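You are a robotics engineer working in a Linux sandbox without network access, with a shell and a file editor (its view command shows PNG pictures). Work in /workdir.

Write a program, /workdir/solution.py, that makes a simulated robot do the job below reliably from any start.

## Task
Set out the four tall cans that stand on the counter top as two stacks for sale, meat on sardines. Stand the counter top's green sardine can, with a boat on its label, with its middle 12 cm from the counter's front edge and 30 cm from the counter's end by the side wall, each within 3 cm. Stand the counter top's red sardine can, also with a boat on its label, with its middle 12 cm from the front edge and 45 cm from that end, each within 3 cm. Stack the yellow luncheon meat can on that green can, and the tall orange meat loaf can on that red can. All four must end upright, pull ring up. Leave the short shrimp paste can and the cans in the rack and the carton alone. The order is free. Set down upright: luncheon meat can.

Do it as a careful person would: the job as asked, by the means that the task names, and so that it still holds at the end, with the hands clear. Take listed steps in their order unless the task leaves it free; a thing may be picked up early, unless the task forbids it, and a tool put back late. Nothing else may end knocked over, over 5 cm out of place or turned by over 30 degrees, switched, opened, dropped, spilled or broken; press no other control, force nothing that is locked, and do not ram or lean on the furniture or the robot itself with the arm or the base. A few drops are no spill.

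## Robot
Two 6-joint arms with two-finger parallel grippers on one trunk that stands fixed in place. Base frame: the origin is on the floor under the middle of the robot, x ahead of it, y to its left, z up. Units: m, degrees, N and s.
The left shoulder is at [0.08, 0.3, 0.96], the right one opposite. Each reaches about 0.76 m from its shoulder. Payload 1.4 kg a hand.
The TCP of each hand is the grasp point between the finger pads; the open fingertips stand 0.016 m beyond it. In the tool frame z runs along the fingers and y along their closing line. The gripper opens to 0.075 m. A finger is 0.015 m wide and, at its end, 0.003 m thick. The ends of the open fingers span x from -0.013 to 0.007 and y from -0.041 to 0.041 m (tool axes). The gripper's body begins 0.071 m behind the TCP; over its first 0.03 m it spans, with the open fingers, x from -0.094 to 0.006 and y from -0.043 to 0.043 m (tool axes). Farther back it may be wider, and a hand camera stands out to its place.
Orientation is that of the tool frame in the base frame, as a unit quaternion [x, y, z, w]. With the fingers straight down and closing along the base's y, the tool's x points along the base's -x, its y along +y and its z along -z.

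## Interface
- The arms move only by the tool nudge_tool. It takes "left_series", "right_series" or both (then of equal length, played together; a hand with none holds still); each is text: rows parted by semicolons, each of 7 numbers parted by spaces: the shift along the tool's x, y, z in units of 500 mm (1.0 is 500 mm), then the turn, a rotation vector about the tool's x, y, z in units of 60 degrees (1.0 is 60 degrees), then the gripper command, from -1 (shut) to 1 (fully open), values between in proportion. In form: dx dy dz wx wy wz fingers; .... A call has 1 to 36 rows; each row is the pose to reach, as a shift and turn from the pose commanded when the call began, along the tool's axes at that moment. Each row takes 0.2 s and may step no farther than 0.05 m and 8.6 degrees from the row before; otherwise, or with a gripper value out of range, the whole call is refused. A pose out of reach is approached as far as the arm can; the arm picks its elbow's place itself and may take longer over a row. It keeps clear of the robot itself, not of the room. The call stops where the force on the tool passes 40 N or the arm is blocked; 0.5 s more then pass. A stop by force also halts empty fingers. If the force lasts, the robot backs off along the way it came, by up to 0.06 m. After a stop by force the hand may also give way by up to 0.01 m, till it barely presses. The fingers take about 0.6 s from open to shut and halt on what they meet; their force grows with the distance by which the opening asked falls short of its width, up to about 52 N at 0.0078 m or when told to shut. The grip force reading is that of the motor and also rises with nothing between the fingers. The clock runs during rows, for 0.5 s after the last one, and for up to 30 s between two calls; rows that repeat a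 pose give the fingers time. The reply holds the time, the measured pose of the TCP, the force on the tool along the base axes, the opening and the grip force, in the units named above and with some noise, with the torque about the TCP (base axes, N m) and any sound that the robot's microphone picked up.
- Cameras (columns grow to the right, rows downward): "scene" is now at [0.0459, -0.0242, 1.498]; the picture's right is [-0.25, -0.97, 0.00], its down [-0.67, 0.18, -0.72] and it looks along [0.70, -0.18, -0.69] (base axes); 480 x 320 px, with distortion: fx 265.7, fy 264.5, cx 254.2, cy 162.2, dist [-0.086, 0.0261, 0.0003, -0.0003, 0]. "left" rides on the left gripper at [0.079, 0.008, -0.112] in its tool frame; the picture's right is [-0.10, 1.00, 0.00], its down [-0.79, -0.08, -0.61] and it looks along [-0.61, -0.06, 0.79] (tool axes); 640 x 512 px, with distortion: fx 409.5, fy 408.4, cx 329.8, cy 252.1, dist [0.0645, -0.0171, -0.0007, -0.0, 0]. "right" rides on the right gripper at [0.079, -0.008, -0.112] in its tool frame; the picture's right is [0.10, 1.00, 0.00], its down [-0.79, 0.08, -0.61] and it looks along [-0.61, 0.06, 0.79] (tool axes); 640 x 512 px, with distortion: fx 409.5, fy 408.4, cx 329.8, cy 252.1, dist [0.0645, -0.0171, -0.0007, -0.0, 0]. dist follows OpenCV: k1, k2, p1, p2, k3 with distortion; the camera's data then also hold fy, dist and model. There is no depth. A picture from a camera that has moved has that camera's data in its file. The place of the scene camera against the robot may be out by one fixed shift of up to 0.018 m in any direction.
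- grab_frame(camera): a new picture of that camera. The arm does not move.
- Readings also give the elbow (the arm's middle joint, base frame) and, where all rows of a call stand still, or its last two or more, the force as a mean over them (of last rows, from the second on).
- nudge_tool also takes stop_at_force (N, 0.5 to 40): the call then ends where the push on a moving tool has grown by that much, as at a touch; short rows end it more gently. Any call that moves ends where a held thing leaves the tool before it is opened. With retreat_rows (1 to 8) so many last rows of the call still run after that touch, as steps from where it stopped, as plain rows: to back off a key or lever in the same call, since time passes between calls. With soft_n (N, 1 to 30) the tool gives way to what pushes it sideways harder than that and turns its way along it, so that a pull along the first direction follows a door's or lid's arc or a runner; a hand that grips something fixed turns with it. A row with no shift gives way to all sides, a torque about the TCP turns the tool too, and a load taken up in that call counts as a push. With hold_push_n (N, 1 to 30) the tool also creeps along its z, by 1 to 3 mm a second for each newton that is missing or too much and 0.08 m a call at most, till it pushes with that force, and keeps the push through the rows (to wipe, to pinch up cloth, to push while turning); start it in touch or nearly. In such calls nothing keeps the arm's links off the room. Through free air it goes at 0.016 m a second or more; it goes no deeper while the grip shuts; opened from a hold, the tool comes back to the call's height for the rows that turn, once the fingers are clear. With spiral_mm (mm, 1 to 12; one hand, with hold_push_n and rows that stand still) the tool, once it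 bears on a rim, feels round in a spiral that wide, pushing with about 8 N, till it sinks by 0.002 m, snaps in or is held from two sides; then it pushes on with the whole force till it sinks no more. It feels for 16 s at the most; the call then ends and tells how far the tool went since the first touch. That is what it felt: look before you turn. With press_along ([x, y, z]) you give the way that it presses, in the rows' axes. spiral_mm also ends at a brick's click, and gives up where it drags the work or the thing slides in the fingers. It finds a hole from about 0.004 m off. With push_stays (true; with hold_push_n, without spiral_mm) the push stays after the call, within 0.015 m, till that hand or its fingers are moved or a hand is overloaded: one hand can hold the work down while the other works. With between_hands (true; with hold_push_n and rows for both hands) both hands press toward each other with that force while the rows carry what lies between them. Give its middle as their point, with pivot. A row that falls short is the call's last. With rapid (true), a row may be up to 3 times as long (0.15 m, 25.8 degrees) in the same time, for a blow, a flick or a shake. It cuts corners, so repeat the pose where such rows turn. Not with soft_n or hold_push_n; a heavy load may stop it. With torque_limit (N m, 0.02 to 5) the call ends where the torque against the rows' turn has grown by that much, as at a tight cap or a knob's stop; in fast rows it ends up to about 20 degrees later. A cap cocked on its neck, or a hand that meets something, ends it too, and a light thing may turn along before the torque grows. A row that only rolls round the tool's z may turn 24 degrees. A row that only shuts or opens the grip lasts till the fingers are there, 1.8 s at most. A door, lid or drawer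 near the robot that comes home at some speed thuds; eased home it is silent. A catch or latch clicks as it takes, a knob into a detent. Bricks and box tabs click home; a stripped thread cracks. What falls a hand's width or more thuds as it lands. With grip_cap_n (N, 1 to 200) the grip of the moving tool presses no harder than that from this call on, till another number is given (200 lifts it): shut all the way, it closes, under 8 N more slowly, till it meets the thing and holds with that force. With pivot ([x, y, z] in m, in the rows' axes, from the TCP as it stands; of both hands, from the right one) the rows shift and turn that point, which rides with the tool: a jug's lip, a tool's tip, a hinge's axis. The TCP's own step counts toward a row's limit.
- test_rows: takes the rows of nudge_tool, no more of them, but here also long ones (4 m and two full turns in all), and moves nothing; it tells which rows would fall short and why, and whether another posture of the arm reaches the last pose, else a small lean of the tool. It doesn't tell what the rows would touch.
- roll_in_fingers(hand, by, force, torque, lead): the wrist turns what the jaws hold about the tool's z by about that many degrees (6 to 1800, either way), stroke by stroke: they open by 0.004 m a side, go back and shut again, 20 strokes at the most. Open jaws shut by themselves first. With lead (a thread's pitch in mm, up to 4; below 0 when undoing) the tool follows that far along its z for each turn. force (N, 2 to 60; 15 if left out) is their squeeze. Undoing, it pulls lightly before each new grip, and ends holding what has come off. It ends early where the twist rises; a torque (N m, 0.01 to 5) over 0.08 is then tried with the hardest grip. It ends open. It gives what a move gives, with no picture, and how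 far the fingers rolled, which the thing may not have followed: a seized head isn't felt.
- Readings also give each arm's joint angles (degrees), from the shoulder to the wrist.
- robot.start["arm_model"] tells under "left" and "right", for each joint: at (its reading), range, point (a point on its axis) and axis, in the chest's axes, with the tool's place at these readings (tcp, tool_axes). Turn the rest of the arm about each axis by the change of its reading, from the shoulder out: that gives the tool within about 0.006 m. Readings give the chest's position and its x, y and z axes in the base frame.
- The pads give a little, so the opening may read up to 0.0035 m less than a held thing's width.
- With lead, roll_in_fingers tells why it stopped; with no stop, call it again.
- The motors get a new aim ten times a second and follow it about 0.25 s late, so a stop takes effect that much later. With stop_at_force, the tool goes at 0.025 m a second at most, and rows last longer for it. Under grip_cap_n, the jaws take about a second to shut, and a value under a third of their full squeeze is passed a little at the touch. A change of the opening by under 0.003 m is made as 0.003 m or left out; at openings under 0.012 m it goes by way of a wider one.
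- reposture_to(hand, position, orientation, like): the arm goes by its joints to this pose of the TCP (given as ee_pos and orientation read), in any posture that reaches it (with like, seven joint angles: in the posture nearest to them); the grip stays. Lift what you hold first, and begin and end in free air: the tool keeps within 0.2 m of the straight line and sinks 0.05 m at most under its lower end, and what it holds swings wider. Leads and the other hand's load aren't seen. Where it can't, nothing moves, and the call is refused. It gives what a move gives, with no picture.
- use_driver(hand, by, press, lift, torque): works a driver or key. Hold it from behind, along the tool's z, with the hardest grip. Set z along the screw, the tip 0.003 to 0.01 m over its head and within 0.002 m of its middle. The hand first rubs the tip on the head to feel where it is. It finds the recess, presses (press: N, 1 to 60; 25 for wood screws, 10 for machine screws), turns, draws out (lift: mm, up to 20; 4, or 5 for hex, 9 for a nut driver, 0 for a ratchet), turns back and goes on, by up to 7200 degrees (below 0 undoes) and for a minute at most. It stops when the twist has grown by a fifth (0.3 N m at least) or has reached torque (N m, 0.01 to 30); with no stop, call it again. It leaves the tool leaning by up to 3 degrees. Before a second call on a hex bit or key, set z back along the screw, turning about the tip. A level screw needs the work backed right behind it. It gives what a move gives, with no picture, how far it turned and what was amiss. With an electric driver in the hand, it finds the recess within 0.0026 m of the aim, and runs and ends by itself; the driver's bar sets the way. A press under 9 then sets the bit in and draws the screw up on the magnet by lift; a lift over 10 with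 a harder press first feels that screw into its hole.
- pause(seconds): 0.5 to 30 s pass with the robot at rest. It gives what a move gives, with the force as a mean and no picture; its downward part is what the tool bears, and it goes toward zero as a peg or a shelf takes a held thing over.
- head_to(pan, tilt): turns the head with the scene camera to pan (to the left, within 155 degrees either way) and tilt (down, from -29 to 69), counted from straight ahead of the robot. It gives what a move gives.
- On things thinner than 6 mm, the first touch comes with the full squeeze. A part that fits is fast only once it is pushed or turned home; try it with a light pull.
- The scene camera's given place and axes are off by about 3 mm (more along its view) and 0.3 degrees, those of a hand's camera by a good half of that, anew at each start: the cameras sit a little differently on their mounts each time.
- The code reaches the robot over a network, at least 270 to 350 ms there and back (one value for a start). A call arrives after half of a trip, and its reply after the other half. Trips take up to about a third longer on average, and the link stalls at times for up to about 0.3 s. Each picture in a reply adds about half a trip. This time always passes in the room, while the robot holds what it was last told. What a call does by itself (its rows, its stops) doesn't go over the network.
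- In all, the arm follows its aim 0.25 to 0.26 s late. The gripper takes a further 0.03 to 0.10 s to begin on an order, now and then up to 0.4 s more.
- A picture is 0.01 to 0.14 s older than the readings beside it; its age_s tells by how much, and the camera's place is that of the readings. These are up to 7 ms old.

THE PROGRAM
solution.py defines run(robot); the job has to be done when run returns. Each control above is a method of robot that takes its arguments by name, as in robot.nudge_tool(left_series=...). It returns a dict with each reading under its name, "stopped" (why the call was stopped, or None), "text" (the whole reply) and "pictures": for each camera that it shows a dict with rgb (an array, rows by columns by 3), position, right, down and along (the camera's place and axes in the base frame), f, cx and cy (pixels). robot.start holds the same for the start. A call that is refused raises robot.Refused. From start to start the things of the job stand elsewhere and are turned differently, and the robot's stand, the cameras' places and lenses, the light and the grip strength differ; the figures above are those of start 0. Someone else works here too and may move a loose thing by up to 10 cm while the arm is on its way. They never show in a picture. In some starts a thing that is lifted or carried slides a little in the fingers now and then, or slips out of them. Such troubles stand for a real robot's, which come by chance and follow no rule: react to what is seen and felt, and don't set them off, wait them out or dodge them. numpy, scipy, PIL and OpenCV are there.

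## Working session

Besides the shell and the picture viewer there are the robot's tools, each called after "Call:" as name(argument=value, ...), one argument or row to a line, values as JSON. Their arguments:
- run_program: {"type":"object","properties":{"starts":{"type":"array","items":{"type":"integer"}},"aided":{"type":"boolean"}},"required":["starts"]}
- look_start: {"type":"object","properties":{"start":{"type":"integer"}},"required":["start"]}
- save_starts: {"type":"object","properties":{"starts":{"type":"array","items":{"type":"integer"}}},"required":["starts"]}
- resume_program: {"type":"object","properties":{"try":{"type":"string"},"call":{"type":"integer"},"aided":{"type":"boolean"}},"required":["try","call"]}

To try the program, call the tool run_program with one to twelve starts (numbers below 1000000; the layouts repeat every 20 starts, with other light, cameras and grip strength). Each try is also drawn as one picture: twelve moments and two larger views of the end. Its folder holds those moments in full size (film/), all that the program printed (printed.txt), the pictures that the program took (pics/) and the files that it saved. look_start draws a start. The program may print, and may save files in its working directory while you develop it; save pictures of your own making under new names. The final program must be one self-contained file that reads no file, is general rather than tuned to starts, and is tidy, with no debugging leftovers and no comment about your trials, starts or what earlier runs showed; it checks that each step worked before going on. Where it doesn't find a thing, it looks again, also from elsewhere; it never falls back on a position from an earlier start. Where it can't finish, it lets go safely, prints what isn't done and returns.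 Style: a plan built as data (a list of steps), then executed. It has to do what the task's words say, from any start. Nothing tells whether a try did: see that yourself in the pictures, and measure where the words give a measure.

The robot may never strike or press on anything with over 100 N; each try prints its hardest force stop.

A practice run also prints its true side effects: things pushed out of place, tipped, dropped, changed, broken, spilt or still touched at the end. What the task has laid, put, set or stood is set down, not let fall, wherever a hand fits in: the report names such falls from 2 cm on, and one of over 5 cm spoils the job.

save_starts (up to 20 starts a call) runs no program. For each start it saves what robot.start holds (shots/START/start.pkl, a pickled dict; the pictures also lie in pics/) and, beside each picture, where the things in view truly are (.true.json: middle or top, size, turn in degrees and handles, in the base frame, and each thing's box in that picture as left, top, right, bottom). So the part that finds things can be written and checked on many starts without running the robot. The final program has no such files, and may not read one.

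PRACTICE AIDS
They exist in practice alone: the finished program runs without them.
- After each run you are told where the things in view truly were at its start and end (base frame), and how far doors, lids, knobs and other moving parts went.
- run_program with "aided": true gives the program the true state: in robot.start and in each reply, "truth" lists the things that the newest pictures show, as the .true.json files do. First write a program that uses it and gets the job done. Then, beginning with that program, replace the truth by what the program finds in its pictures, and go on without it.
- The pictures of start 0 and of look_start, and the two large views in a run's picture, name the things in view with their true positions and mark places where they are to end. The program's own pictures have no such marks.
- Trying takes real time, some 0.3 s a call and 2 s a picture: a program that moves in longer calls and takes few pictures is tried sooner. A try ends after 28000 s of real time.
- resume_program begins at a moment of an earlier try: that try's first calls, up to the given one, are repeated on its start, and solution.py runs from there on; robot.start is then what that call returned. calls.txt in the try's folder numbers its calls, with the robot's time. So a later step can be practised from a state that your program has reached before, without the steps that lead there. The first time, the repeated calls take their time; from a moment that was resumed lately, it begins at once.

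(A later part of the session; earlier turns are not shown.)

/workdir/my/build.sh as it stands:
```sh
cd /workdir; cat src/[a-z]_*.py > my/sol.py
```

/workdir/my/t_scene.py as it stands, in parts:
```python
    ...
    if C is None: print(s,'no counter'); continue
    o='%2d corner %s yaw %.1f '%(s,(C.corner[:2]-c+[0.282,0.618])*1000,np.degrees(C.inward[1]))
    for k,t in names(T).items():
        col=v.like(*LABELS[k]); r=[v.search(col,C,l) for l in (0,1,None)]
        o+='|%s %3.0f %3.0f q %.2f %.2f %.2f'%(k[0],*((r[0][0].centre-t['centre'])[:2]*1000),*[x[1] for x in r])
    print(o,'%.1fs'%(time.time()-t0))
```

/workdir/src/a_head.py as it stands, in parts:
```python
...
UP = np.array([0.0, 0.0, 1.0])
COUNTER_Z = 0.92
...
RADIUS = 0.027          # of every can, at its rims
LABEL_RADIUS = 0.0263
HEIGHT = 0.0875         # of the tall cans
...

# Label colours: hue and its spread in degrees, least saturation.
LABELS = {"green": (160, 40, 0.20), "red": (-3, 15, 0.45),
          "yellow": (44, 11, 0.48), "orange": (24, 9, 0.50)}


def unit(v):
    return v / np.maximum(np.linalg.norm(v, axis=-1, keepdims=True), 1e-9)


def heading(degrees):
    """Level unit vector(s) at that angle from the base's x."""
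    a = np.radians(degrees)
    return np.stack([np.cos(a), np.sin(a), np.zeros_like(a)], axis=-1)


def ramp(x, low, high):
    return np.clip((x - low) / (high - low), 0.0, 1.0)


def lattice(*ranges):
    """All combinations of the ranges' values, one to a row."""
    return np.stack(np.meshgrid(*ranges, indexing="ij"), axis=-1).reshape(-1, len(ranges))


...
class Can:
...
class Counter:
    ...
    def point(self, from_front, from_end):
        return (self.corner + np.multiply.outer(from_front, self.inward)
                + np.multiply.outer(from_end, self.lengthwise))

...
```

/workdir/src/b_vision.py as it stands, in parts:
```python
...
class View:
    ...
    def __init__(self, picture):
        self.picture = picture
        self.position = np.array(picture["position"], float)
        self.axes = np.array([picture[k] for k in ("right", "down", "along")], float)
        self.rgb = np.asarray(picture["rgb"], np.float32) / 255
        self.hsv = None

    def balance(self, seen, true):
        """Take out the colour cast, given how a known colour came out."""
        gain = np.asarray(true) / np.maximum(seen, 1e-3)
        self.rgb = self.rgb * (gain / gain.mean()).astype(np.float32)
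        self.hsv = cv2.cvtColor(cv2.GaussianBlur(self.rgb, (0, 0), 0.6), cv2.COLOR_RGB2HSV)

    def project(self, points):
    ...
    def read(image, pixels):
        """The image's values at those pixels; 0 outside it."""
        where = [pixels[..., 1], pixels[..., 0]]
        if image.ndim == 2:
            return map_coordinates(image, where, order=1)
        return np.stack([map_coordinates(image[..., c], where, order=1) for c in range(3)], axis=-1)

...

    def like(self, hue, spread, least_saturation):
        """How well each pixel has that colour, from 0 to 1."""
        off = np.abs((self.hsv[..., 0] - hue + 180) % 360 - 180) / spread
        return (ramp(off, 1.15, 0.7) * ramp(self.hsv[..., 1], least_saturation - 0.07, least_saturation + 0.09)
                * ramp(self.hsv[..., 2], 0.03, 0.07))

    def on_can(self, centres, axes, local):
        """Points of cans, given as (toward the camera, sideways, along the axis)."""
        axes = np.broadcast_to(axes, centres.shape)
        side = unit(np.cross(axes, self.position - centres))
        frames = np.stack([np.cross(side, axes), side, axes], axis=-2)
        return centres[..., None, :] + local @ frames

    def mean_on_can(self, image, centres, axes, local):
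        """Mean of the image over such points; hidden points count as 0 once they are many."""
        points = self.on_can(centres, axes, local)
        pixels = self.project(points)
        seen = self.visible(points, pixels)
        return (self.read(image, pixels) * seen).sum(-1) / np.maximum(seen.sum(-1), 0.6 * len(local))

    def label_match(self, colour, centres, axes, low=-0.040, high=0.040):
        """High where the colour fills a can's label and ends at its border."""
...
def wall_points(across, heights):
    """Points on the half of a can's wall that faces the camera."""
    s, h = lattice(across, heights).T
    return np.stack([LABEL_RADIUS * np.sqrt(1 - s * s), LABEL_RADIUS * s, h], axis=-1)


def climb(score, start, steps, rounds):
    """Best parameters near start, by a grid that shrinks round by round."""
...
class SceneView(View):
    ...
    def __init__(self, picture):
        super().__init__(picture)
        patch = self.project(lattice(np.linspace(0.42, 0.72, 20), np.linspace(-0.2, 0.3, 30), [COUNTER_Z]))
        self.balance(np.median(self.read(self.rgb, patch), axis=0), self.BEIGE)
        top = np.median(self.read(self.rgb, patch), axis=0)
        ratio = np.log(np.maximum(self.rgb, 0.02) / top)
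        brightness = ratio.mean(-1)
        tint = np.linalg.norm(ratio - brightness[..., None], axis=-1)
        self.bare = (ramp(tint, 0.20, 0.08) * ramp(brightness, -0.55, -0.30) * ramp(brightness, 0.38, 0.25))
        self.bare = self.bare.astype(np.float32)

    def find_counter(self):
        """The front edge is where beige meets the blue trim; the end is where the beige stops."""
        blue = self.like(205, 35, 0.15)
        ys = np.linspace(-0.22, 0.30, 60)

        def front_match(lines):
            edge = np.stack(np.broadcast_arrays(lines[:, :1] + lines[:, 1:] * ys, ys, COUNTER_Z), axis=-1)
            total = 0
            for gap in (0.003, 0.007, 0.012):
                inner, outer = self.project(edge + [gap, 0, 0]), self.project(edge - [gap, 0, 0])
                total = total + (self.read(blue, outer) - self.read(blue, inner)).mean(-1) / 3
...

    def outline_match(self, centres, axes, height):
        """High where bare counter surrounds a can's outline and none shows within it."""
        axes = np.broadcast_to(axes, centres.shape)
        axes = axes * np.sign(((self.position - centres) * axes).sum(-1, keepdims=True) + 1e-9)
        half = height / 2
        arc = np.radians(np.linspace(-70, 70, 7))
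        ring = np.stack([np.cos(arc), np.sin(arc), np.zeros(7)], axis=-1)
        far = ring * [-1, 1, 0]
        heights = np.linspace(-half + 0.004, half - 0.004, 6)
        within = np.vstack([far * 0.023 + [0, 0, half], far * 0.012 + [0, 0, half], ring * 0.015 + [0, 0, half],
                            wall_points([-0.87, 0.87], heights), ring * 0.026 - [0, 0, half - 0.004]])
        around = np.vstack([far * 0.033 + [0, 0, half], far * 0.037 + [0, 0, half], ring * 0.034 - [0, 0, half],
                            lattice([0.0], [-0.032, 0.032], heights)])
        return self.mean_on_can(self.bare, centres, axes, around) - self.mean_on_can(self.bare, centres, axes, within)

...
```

View /workdir/my/a.png

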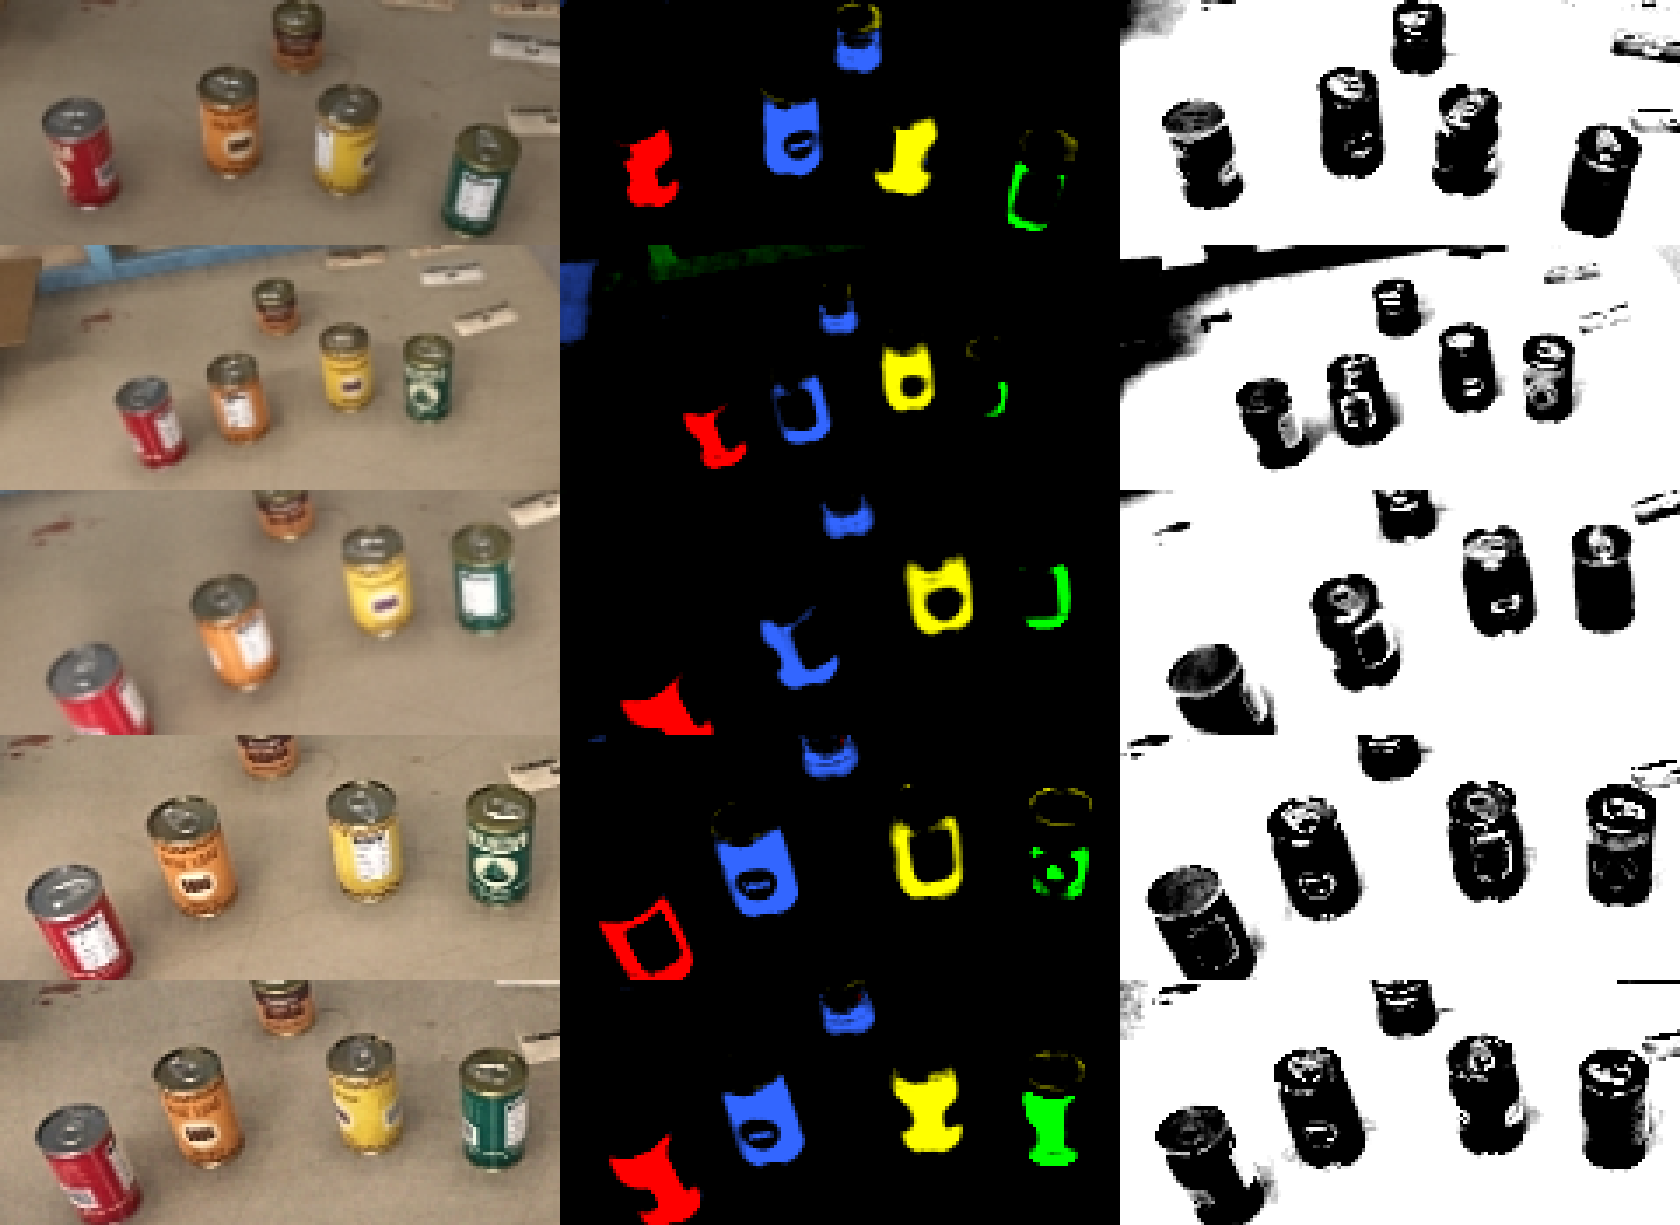

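```bash
cd /workdir; python3 - <<'E'
s=open('src/a_head.py').read()
s=s.replace('''# Label colours: hue and its spread in degrees, least saturation.
LABELS = {"green": (160, 40, 0.20), "red": (-3, 15, 0.45),
          "yellow": (44, 11, 0.48), "orange": (24, 9, 0.50)}
''','''NAMES = {"green": "green sardine can", "red": "red sardine can",
         "yellow": "luncheon meat can", "orange": "meat loaf can"}
# Hue and its spread in degrees, least saturation.
HUES = {"red": (-3, 15, 0.45), "yellow": (44, 11, 0.48), "orange": (24, 9, 0.50), "blue": (205, 35, 0.15)}
''')
open('src/a_head.py','w').write(s)
s=open('src/b_vision.py').read()
s=s.replace('''        self.hsv = None
''','''        self.smooth = self.hsv = None
''')
s=s.replace('''        self.hsv = cv2.cvtColor(cv2.GaussianBlur(self.rgb, (0, 0), 0.6), cv2.COLOR_RGB2HSV)
''','''        self.smooth = cv2.GaussianBlur(self.rgb, (0, 0), 0.6)
        self.hsv = cv2.cvtColor(self.smooth, cv2.COLOR_RGB2HSV)
''')
s=s.replace('''    def like(self, hue, spread, least_saturation):
        """How well each pixel has that colour, from 0 to 1."""
''','''    def like(self, name):
        """How well each pixel has that colour, from 0 to 1."""
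        if name == "green":
            r, g, b = np.moveaxis(self.smooth, -1, 0)
            return ramp((g - r) / (g + r + 0.05), 0.0, 0.09) * ramp((g - b) / (g + b + 0.05), -0.025, 0.01)
        hue, spread, least_saturation = HUES[name]
''')
s=s.replace("self.like(205, 35, 0.15)",'self.like("blue")')
s=s.replace('''        self.bare = (ramp(tint, 0.20, 0.08) * ramp(brightness, -0.55, -0.30) * ramp(brightness, 0.38, 0.25))
        self.bare = self.bare.astype(np.float32)
''','''        self.bare = ramp(tint, 0.20, 0.08) * ramp(brightness, -0.55, -0.30) * ramp(brightness, 0.38, 0.25)
        self.white = ramp(brightness, 0.10, 0.28)
''')
i=s.index('    def outline_match')
s=s[:i]+'''    def can_match(self, colour, centres, axes, height, label):
        """High where the label, a metal end and bare counter around both fit a can there."""
        axes = np.broadcast_to(axes, centres.shape)
        axes = axes * np.sign(((self.position - centres) * axes).sum(-1, keepdims=True) + 1e-9)
        half = np.array([0, 0, height / 2])
        near = heading(np.linspace(-70, 70, 7))
        far = near * [-1, 1, 0]
        heights = np.linspace(-0.9, 0.9, 6) * half[2]
        wall = wall_points(np.linspace(-0.85, 0.85, 7), np.linspace(label[0] + 0.003, label[1] - 0.003, 7))
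        lid = np.vstack([far * 0.021, far * 0.010, near * 0.016]) + half
        rim = np.vstack([far * 0.024 + half, wall_points([-0.87, 0.87], heights), near * 0.026 - 0.9 * half])
        around = np.vstack([far * 0.033 + half, far * 0.037 + half, near * 0.034 - half,
                            lattice([0.0], [-0.032, 0.032], heights)])

        def mean(image, local):
            return self.mean_on_can(image, centres, axes, local)

        coloured = mean(colour, wall)
        printed = mean(np.maximum(colour, self.white), wall)
        shape = 0.5 * (mean(self.bare, around) - mean(self.bare, rim))
        return (printed + shape) * ramp(coloured, 0.03, 0.2) - 0.7 * (mean(colour, around) + mean(colour, lid))

    def search(self, colour, counter, height=HEIGHT, label=(-0.040, 0.040)):
        """The best matches of a can that stands on the counter, stands on a can, or lies."""
        def placed(p, z, lying):
            return np.c_[p[:, :2], np.full(len(p), z)], heading(p[:, 2]) if lying else UP

        def best(trials, z, lying):
            def match(p):
                return self.can_match(colour, *placed(p, z, lying), height, label)
            found, quality = climb(match, trials[np.argmax(match(trials))], (0.003, 0.003, 7 * lying), 4)
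            centres, axes = placed(found[None], z, lying)
            return Can(centres[0], axes[0] if lying else UP, height), quality

        amount = cv2.GaussianBlur(colour, (0, 0), 4) * cv2.GaussianBlur(self.bare, (0, 0), 12)
        spots = counter.point(*lattice(np.arange(0, 0.53, 0.008), np.arange(0, 0.80, 0.008)).T)

        def seeds(z, count, turns):
            order = np.argsort(-self.read(amount, self.project(spots * [1, 1, 0] + z * UP)))[:count]
            return np.vstack([np.c_[spots[order, :2], np.full(count, turn)] for turn in turns])

        low, high, lying = COUNTER_Z + height / 2, COUNTER_Z + HEIGHT + height / 2, COUNTER_Z + RADIUS
        return [best(seeds(low, 900, [0]), low, False), best(seeds(high, 900, [0]), high, False),
                best(seeds(lying, 400, range(0, 180, 20)), lying, True)]


class HandView(View):
    """A picture of a hand's camera.  Places in it are in the frame of that hand's readings."""
    BODY_GREY = np.array([1.0, 0.945, 0.92])

    def __init__(self, picture, tcp, tool, opening):
        super().__init__(picture)
        self.tcp, self.tool, self.half_opening = tcp, tool, opening / 2
        self.fingers, self.body = np.zeros((2,) + self.rgb.shape[:2], np.float32)
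        for side in (-1, 1):
            self.paint(self.fingers, (FINGER + [0, self.half_opening, 0]) * [1, side, 1])
        self.paint(self.body, lattice([0.009, -0.05], [-0.07, 0.07], [-0.055, -0.085]))
        grey = self.read(self.rgb, self.project(tcp + lattice([0.006], np.linspace(-0.02, 0.02, 30),
                                                              np.linspace(-0.080, -0.072, 8)) @ tool.T))
        self.balance(np.median(grey, axis=0), self.BODY_GREY)

    def paint(self, mask, corners):
        pixels = self.project(self.tcp + corners @ self.tool.T)
        hull = cv2.convexHull(np.round(pixels).astype(np.int32))
        cv2.fillConvexPoly(mask, hull, 1)
        cv2.polylines(mask, [hull], True, 1, 7)

    def visible(self, points, pixels):
        between_fingers = np.abs((points - self.tcp) @ self.tool[:, 1]) < self.half_opening + 0.002
        return (super().visible(points, pixels) & (self.read(self.body, pixels) < 0.5)
                & (between_fingers | (self.read(self.fingers, pixels) < 0.5)))

    def locate(self, name, expected, reach):
        """The can of that colour within reach (m) of where it is expected, or None."""
        colour = self.like(name)
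        along = unit(expected.centre - self.position)
        side = unit(np.cross(expected.axis, along))
        frame = np.array([along, side, np.cross(along, side)])
        swings = np.array([along, side])

        def poses(p):
            axes = Rotation.from_rotvec(np.radians(p[:, 3:]) @ swings).apply(expected.axis)
            return expected.centre + p[:, :3] @ frame, axes

        def match(p):
            return self.label_match(colour, *poses(p)) - 2e-4 * p[:, 4] ** 2

        across = np.arange(-reach, reach + 1e-6, 0.006)
        trials = lattice(np.arange(-reach, reach + 1e-6, 0.012), across, across, [0], [0])
        best, _ = climb(match, trials[np.argmax(match(trials))], (0.006, 0.002, 0.002, 3, 0), 3)
        centres, axes = poses(best[None])
        can = Can(centres[0], axes[0])
        for window in (0.004, 0.0015):
            can, sharpness = self.fit_sides(colour, can, expected.axis, window)
            can = self.fit_ends(colour, can, 2 * window)
        quality = self.label_match(colour, can.centre[None], can.axis)[0]
        self.last = can, quality, sharpness
        return can if quality > 0.22 and sharpness > 0.3 else None

    def edge_strength(self, colour, points):
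        """For rows of points that cross an outline outward: how much each looks like the outline."""
        pixels = self.project(points)
        seen = self.visible(points, pixels)
        shade = np.sqrt(np.maximum(self.read(self.smooth, pixels), 0))
        pitch = np.linalg.norm(np.gradient(pixels, axis=-2), axis=-1)
        slope = np.linalg.norm(np.gradient(shade, axis=-2), axis=-1) / np.maximum(pitch, 1e-3)
        label = self.read(colour, pixels)
        outside = np.cumsum(label[..., ::-1], axis=-1)[..., ::-1] / label.shape[-1]
        seen = seen.all(-1, keepdims=True)
        return (slope / (slope + 0.03) - 1.0 * outside) * seen, seen.mean()

    def fit_sides(self, colour, can, expected_axis, window):
        """Refine the can's axis from the two straight sides of its outline."""
        heights = np.linspace(-0.038, 0.038, 24)
        offsets = np.linspace(-window, window, 33)
        distance = np.linalg.norm(np.cross(can.axis, self.position - can.centre))
        sine = LABEL_RADIUS / distance
        rays, sharpness = [], []
        for side in (-1, 1):
            h, d = lattice(heights, offsets).T
            local = np.c_[(LABEL_RADIUS + d) * sine, side * (LABEL_RADIUS + d) * np.sqrt(1 - sine ** 2), h]
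            points = self.on_can(can.centre, can.axis, local).reshape(len(heights), len(offsets), 3)
            strength, share = self.edge_strength(colour, points)
            blend = np.linspace(0, 1, len(heights))

            def line_match(ends):
                columns = np.clip(ends[:, :1] * (1 - blend) + ends[:, 1:] * blend, 0, len(offsets) - 1)
                rows = np.broadcast_to(np.arange(len(heights)), columns.shape)
                return map_coordinates(strength, [rows, columns], order=1).mean(-1)

            lines = lattice(np.arange(len(offsets)), np.arange(len(offsets))).astype(float)
            ends, value = climb(line_match, lines[np.argmax(line_match(lines))], (0.4, 0.4), 2)
            sharpness.append(value / max(share, 0.3))
            for row, column in zip((0, -1), ends / (len(offsets) - 1)):
                rays.append(points[row, 0] * (1 - column) + points[row, -1] * column - self.position)
        rays = unit(np.array(rays))
        toward = unit(np.cross(can.axis, np.cross(self.position - can.centre, can.axis)))
        frame = np.array([toward, np.cross(can.axis, toward)])

        def posed(p):
            return Can(can.centre + p[:2] @ frame, unit(can.axis + p[2:] @ frame))

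        def misfit(p):
            trial = posed(p)
            gaps = np.abs(unit(np.cross(rays, trial.axis)) @ (trial.centre - self.position)) - LABEL_RADIUS
            return np.r_[gaps / (0.001 * distance), (trial.axis - expected_axis) @ toward / 0.04]

        return posed(least_squares(misfit, np.zeros(4), x_scale=0.01).x), min(sharpness)

    def fit_ends(self, colour, can, window):
        """Slide the can along its axis till the label's ends and the rims fit."""
        slides = np.arange(-window, window, 0.0003)
        across = np.linspace(-0.8, 0.8, 17)
        total = np.zeros(len(slides))
        for end in (-1, 1):
            steps = np.arange(-window - 0.012, window + 0.008, 0.0003)
            local = wall_points(across, end * (0.040 + steps))
            points = self.on_can(can.centre, can.axis, local).reshape(len(across), len(steps), 3)
            pixels = self.project(points)
            seen = self.visible(points, pixels)
            weight = np.maximum(seen.sum(0), 6)
            shade = np.sqrt(np.maximum(self.read(self.smooth, pixels), 0))
            pitch = np.maximum(np.linalg.norm(np.gradient(pixels, axis=1), axis=-1), 1e-3)
            slope = np.linalg.norm(np.gradient(shade, axis=1), axis=-1) / pitch
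            edge = (slope / (slope + 0.03) * (seen & np.roll(seen, -2, 1))).sum(0) / weight
            label = (self.read(colour, pixels) * seen).sum(0) / weight
            for at, profile, gain in ((0, edge, 1), (0.0035, edge, 0.7), (-0.002, label, 0.5), (0.002, label, -0.5),
                                      (0.005, label, -0.7)):
                total += gain * np.interp(end * slides + at, steps, profile)
        return Can(can.centre + slides[np.argmax(total)] * can.axis, can.axis)
'''
open('src/b_vision.py','w').write(s)
s=open('src/a_head.py').read()
s=s.replace('''

def unit(v):''','''
# Corners of a finger in the tool frame, y counted outward from its pad.
FINGER = np.array([[0.006, 0, 0.016], [0.006, 0.003, 0.016], [-0.010, 0, 0.012], [-0.010, 0.003, 0.012],
                   [0.006, 0.023, -0.039], [0.006, 0.025, -0.06], [0.006, 0, -0.06],
                   [-0.05, 0, -0.04], [-0.05, 0, -0.06], [-0.05, 0.025, -0.06]])


def unit(v):''',1)
open('src/a_head.py','w').write(s)
s=open('my/t_scene.py').read()
s=s.replace("col=v.like(*LABELS[k]); r=[v.search(col,C,l) for l in (0,1,None)]","r=v.search(v.like(k),C)")
s=s.replace("(r[0][0].centre-t['centre'])[:2]*1000","(r[0][0].centre-t['centre']-np.r_[C.corner[:2]-c+[0.282,0.618],0])[:2]*1000").replace("'%2d corner %s yaw %.1f '","'%2d %s %.1f '")
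open('my/t_scene.py','w').write(s)
E
sh my/build.sh; python3 my/t_scene.py
cat > my/t_hand.py <<'E'
import sys,glob,time; sys.path.insert(0,'my')
from sol import *
import pickle,json
np.set_printoptions(precision=1,suppress=True,linewidth=180)
def outline(im,v,can,col,S=1):
    side=unit(np.cross(can.axis,v.position-can.centre)); f=np.cross(side,can.axis); a=np.linspace(0,2*np.pi,50)[:,None]
    def pl(P): cv2.polylines(im,[np.int32(((v.project(P)+.5)*S-.5)*16)],False,col,1,cv2.LINE_AA,4)
    for e in (can.top,can.foot): pl(e+RADIUS*(np.cos(a)*f+np.sin(a)*side))
    sn=LABEL_RADIUS/np.linalg.norm(np.cross(can.axis,v.position-can.centre))
    for s in (-1,1): pl(np.linspace(can.top,can.foot,8)+LABEL_RADIUS*(sn*f+s*np.sqrt(1-sn*sn)*side))
if __name__=='__main__':
    L=pickle.load(open('runs/004_start4/log.pkl','rb')); st=dict(L[0][1]); ims=[]
    pos={'green':np.array([.563,-.162,.964]),'red':np.array([.557,.152,.964]),'yellow':np.array([.58,-.035,.964]),'orange':np.array([.592,.073,.964])}
    for tag,r in L:
        st.update(r)
        for t in r['truth']:
            n=t['name']
            if n.startswith('boat'): k=min(('green','red'),key=lambda k:np.linalg.norm(pos[k]-t['centre']))
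            elif n.startswith('lunch'): k='yellow'
            elif n.startswith('meat'): k='orange'
            else: continue
            pos[k]=np.array(t['centre'])
        if ':' not in tag or 'scene' in tag or '-' not in tag: continue
        k=tag.split('-')[0]; ph=tag.split('-')[1].split(':')[0]; h=tag.split(':')[1]
        obs=(h=='left')==(k in('green','yellow'))
        if ph not in ('far','mid','pre','at','shut','over','out') and not obs: continue
        v=HandView(r['pictures'][h],np.array(st[h+'_ee_pos']),Rotation.from_quat(st[h+'_orientation']).as_matrix(),st[h+'_opening'])
        im=v.picture['rgb'][:,:,::-1].copy(); o='%-19s'%tag; t0=time.time(); E=[]
        for kk in [k]+(['green'] if obs else []):
            c=v.locate(kk,Can(pos[kk]+[.008,-.01,.005],UP),0.036); can,q,sh=v.last
            o+=' %s %s tilt %s q %.2f %.2f'%(c is not None,(can.centre-pos[kk])*1000,np.degrees(can.axis[:2]),q,sh); outline(im,v,can,(255,0,255)); E.append(can.centre-pos[kk])
        if obs: o+=' diff %s'%((E[0]-E[1])*1000)
        print(o,'%.1fs'%(time.time()-t0))
        if ph in('far','pre','shut') or (obs and ph in('near','down4','over')): 
            im[(v.fingers+v.body)>0]=im[(v.fingers+v.body)>0]//2+np.uint8([60,0,0]); ims.append(im[::-1,::-1][100:,110:510])
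    while len(ims)%5: ims.append(ims[0]*0)
    cv2.imwrite('my/a.png',np.vstack([np.hstack(ims[i:i+5]) for i in range(0,len(ims),5)]))
E
python3 my/t_hand.py
```

```text
 0 [16.9 -0.5] 0.1 |g   0   2 q 1.31 0.87 1.02|r   0   8 q 1.31 0.88 1.02|y   1   5 q 1.28 0.85 1.09|o   0   7 q 1.38 0.91 1.07 0.8s
 1 [-11.1   3.5] 0.1 |g   0  -1 q 1.01 0.66 0.67|r  -2   1 q 1.06 0.74 0.82|y  -1  -0 q 1.20 0.80 1.00|o  -2  -0 q 1.28 0.84 0.95 0.8s
 2 [16.4 -4.4] 0.3 |g   1   2 q 1.20 0.77 0.95|r  -2   5 q 1.13 0.81 0.85|y  -1   4 q 1.26 0.89 1.04|o  -2   4 q 1.16 0.75 0.85 0.7s
 3 [-2.8 11.8] -0.1 |g   2  -0 q 1.16 0.73 0.89|r   2   2 q 1.10 0.71 0.86|y   2   1 q 1.21 0.76 0.98|o   0   1 q 1.29 0.84 1.07 0.8s
 4 [-3.6 -5.2] 0.3 |g  -1   2 q 1.02 0.68 0.75|r  -4   4 q 1.25 0.89 0.94|y  -3   3 q 1.34 0.85 1.02|o  -3   4 q 1.39 0.94 1.10 0.8s
 5 [11.2  6.8] 0.1 |g  -1  -2 q 1.07 0.69 0.83|r  -2  -0 q 1.13 0.77 0.89|y  -0  -1 q 1.17 0.77 0.93|o  -3  -1 q 1.24 0.83 1.02 0.8s
 6 [ 1.7 11.1] -0.1 |g   5   1 q 0.99 0.64 0.71|r   3   7 q 0.98 0.62 0.77|y   4   4 q 1.23 0.77 0.99|o   3   6 q 1.13 0.73 0.79 0.7s
 7 [-8.   1.2] -0.1 |g  -1  -3 q 1.21 0.83 0.95|r   0  -1 q 1.30 0.82 0.94|y  -1  -3 q 1.26 0.84 0.95|o   0  -2 q 1.27 0.82 0.77 0.7s
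 8 [-5.2  6.6] 0.3 |g  -1   0 q 1.17 0.74 0.86|r  -3   1 q 1.18 0.80 0.92|y  -2   1 q 1.29 0.92 1.02|o  -2   0 q 1.29 0.85 0.97 0.7s
 9 [-0.1 -8.9] 0.2 |g   2   2 q 1.00 0.70 0.75|r   0   6 q 1.09 0.70 0.78|y   2   5 q 1.16 0.73 0.90|o   2   6 q 1.16 0.76 0.86 0.7s
10 [  6.2 -17.1] 0.3 |g   1   2 q 1.10 0.73 0.84|r  -3   5 q 1.30 0.87 0.99|y  -0   3 q 1.22 0.80 0.93|o  -3   4 q 1.32 0.89 1.04 0.7s
11 [12.6  8.7] 0.1 |g  -1  -0 q 1.20 0.77 0.94|r  -2   2 q 1.21 0.81 0.93|y  -2   2 q 1.14 0.78 0.87|o  -2   2 q 1.34 0.88 1.10 0.7s
12 [20.8 -3.8] -0.4 |g   3  -1 q 1.23 0.80 0.96|r   4   5 q 1.15 0.80 0.82|y   4   1 q 1.23 0.79 0.98|o   4   2 q 1.33 0.91 1.07 0.7s
13 [ 2.2 -8.9] 0.5 |g  -1   0 q 1.23 0.79 0.92|r  -4   4 q 1.20 0.75 0.87|y  -2   1 q 1.09 0.79 0.84|o  -4   3 q 1.27 0.85 0.96 0.7s
14 [-4.   1.9] -0.1 |g  -0  -1 q 1.19 0.74 0.87|r  -0   1 q 1.36 0.87 1.08|y   0  -1 q 1.34 0.91 1.09|o  -1   1 q 1.30 0.87 1.04 0.7s
15 [22.5  5.8] 0.1 |g   0   2 q 1.05 0.70 0.80|r   1   5 q 1.13 0.71 0.89|y   2   3 q 1.25 0.78 0.97|o   1   3 q 1.27 0.89 0.94 0.7s
16 [18.8 67.2] 0.5 |g   4 -76 q 0.82 0.52 0.57|r   0 -69 q 1.00 0.69 0.72|y   3 -72 q 1.21 0.89 0.92|o   0 -70 q 1.10 0.76 0.80 0.7s
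17 [-7. -6.] -0.2 |g   4  -0 q 1.14 0.77 0.85|r   4   7 q 1.26 0.87 0.93|y   4   2 q 1.28 0.91 0.96|o   4   6 q 1.30 0.87 0.99 0.7s
18 [-5.5  7.9] 0.0 |g   3   2 q 0.98 0.66 0.74|r  -0   6 q 0.97 0.65 0.80|y   3   3 q 1.15 0.75 0.98|o   1   4 q 1.19 0.77 0.97 0.7s
19 [ 5.4 13.2] 0.1 |g  -1  -1 q 1.12 0.72 0.87|r  -3   1 q 1.16 0.72 0.87|y  -3  -0 q 1.35 0.86 1.06|o  -2   0 q 1.20 0.74 0.88 0.7s
green-far:right     True [ 4.9 -0.1 -5.6] tilt [-5.1  0.1] q 0.62 0.77 0.1s
green-mid:right     True [ 7.1  0.2 -8.3] tilt [3.1 3. ] q 0.68 0.75 0.1s
green-pre:right     True [ 6.3  1.9 -7.1] tilt [-0.4  1.6] q 0.70 0.73 0.1s
green-at:right      True [ 5.7  1.8 -5.2] tilt [0.2 1.8] q 0.67 0.70 0.1s
green-shut:right    True [37.9 18.7 37.7] tilt [0.3 0.2] q 0.55 0.31 0.1s
green-over:right    False [20.1  9.6 40.4] tilt [1.1 0.9] q 0.64 0.00 0.1s
green-out:right     True [ 8.  -0.9 -5. ] tilt [0.4 2.7] q 0.55 0.73 0.1s
red-far:left        True [ -3.  -10.3  10.9] tilt [-1.4  0.8] q 0.77 0.67 0.1s
red-mid:left        True [ 0.1 -8.5  9.6] tilt [-2.2  1.1] q 0.61 0.68 0.1s
red-pre:left        True [-1.9 -6.8  8.3] tilt [-0.7  0.3] q 0.75 0.77 0.1s
red-at:left         True [-1.3 -4.1  6.5] tilt [-2.   1.3] q 0.76 0.75 0.1s
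red-shut:left       True [-2.7 -2.6  7.5] tilt [-5.5  4.2] q 0.72 0.60 0.1s
red-over:left       True [-1.1 -4.7  7.3] tilt [-1.2  1. ] q 0.66 0.63 0.1s
red-out:left        True [-3.2 -8.5  8. ] tilt [-0.6  0.8] q 0.78 0.72 0.1s
yellow-far:right    True [ 6.8  2.2 -7.5] tilt [-0.8  0.8] q 0.53 0.74 0.1s
yellow-mid:right    True [ 6.8  1.6 -4.6] tilt [-1.3  0.2] q 0.59 0.71 0.1s
yellow-pre:right    True [ 6.8  3.1 -5.6] tilt [0.5 2.6] q 0.57 0.73 0.1s
yellow-at:right     True [15.5  9.6 -9.9] tilt [4.2 4.5] q 0.43 0.34 0.1s
yellow-shut:right   True [ 7.1  1.6 -9.1] tilt [14.8  3.4] q 0.51 0.47 0.1s
yellow-over:right   False [56.9 27.6  6. ] tilt [2.9 5.6] q 0.58 0.10 0.1s
yellow-over:left    True [ -9.5 -14.8  11.9] tilt [-0.3  0.3] q 0.36 0.64 True [ -3.8 -22.3 -10.2] tilt [-0.6  1. ] q 0.53 0.65 diff [-5.6  7.6 22.1] 0.1s
yellow-near:left    True [ -6.6 -18.   11. ] tilt [ 0.1 -0.3] q 0.34 0.66 True [ -2.7 -23.6  -9.5] tilt [-1.6  2.5] q 0.51 0.67 diff [-3.9  5.6 20.5] 0.1s
yellow-down0:left   True [ -7.3 -17.2  11.4] tilt [-0.3 -0.4] q 0.33 0.66 True [ -2.6 -23.9  -8.6] tilt [-1.5  2.6] q 0.45 0.66 diff [-4.7  6.7 20. ] 0.2s
yellow-down1:left   True [ -8.8 -15.5  11.1] tilt [-1.1 -0.1] q 0.35 0.63 True [ -2.6 -24.   -9.6] tilt [-1.3  2.3] q 0.50 0.67 diff [-6.2  8.4 20.7] 0.1s
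yellow-down2:left   True [ -6.6 -17.6  10. ] tilt [ 1.8 -2.2] q 0.31 0.64 True [ -2.  -24.5  -9.2] tilt [-1.5  2.4] q 0.46 0.66 diff [-4.5  6.9 19.2] 0.2s
yellow-down3:left   True [ -7.3 -16.7  10.3] tilt [ 0.8 -1.4] q 0.32 0.65 True [ -3.  -23.1  -9.4] tilt [-1.8  2.2] q 0.51 0.67 diff [-4.3  6.4 19.7] 0.1s
yellow-down4:left   True [ -8.1 -16.5  10.7] tilt [-1.3  0.4] q 0.36 0.66 True [ -3.8 -22.1 -10.7] tilt [-0.2  0.4] q 0.54 0.65 diff [-4.2  5.5 21.4] 0.1s
yellow-open:left    True [ -0.2 -24.5   7.2] tilt [ 3.6 -2.5] q 0.38 0.51 True [ -3.4 -22.7  -9.8] tilt [-0.8  1.9] q 0.51 0.66 diff [ 3.2 -1.7 17. ] 0.2s
yellow-out:right    True [ 8.6 -0.5 -6.6] tilt [0.4 2.1] q 0.51 0.79 0.1s
orange-far:left     True [ -0.4 -12.8  11. ] tilt [-3.5  2.6] q 0.77 0.58 0.1s
orange-mid:left     True [-1.2 -8.4 10.9] tilt [-2.4  1.7] q 0.72 0.55 0.1s
orange-pre:left     True [-1.5 -8.5  9.3] tilt [-1.3  0.2] q 0.67 0.66 0.1s
orange-at:left      True [-2.3 -3.6  7.4] tilt [-1.6  1.2] q 0.68 0.67 0.1s
orange-shut:left    True [-0.8 -6.4  5.7] tilt [ 0. -3.] q 0.69 0.48 0.1s
```

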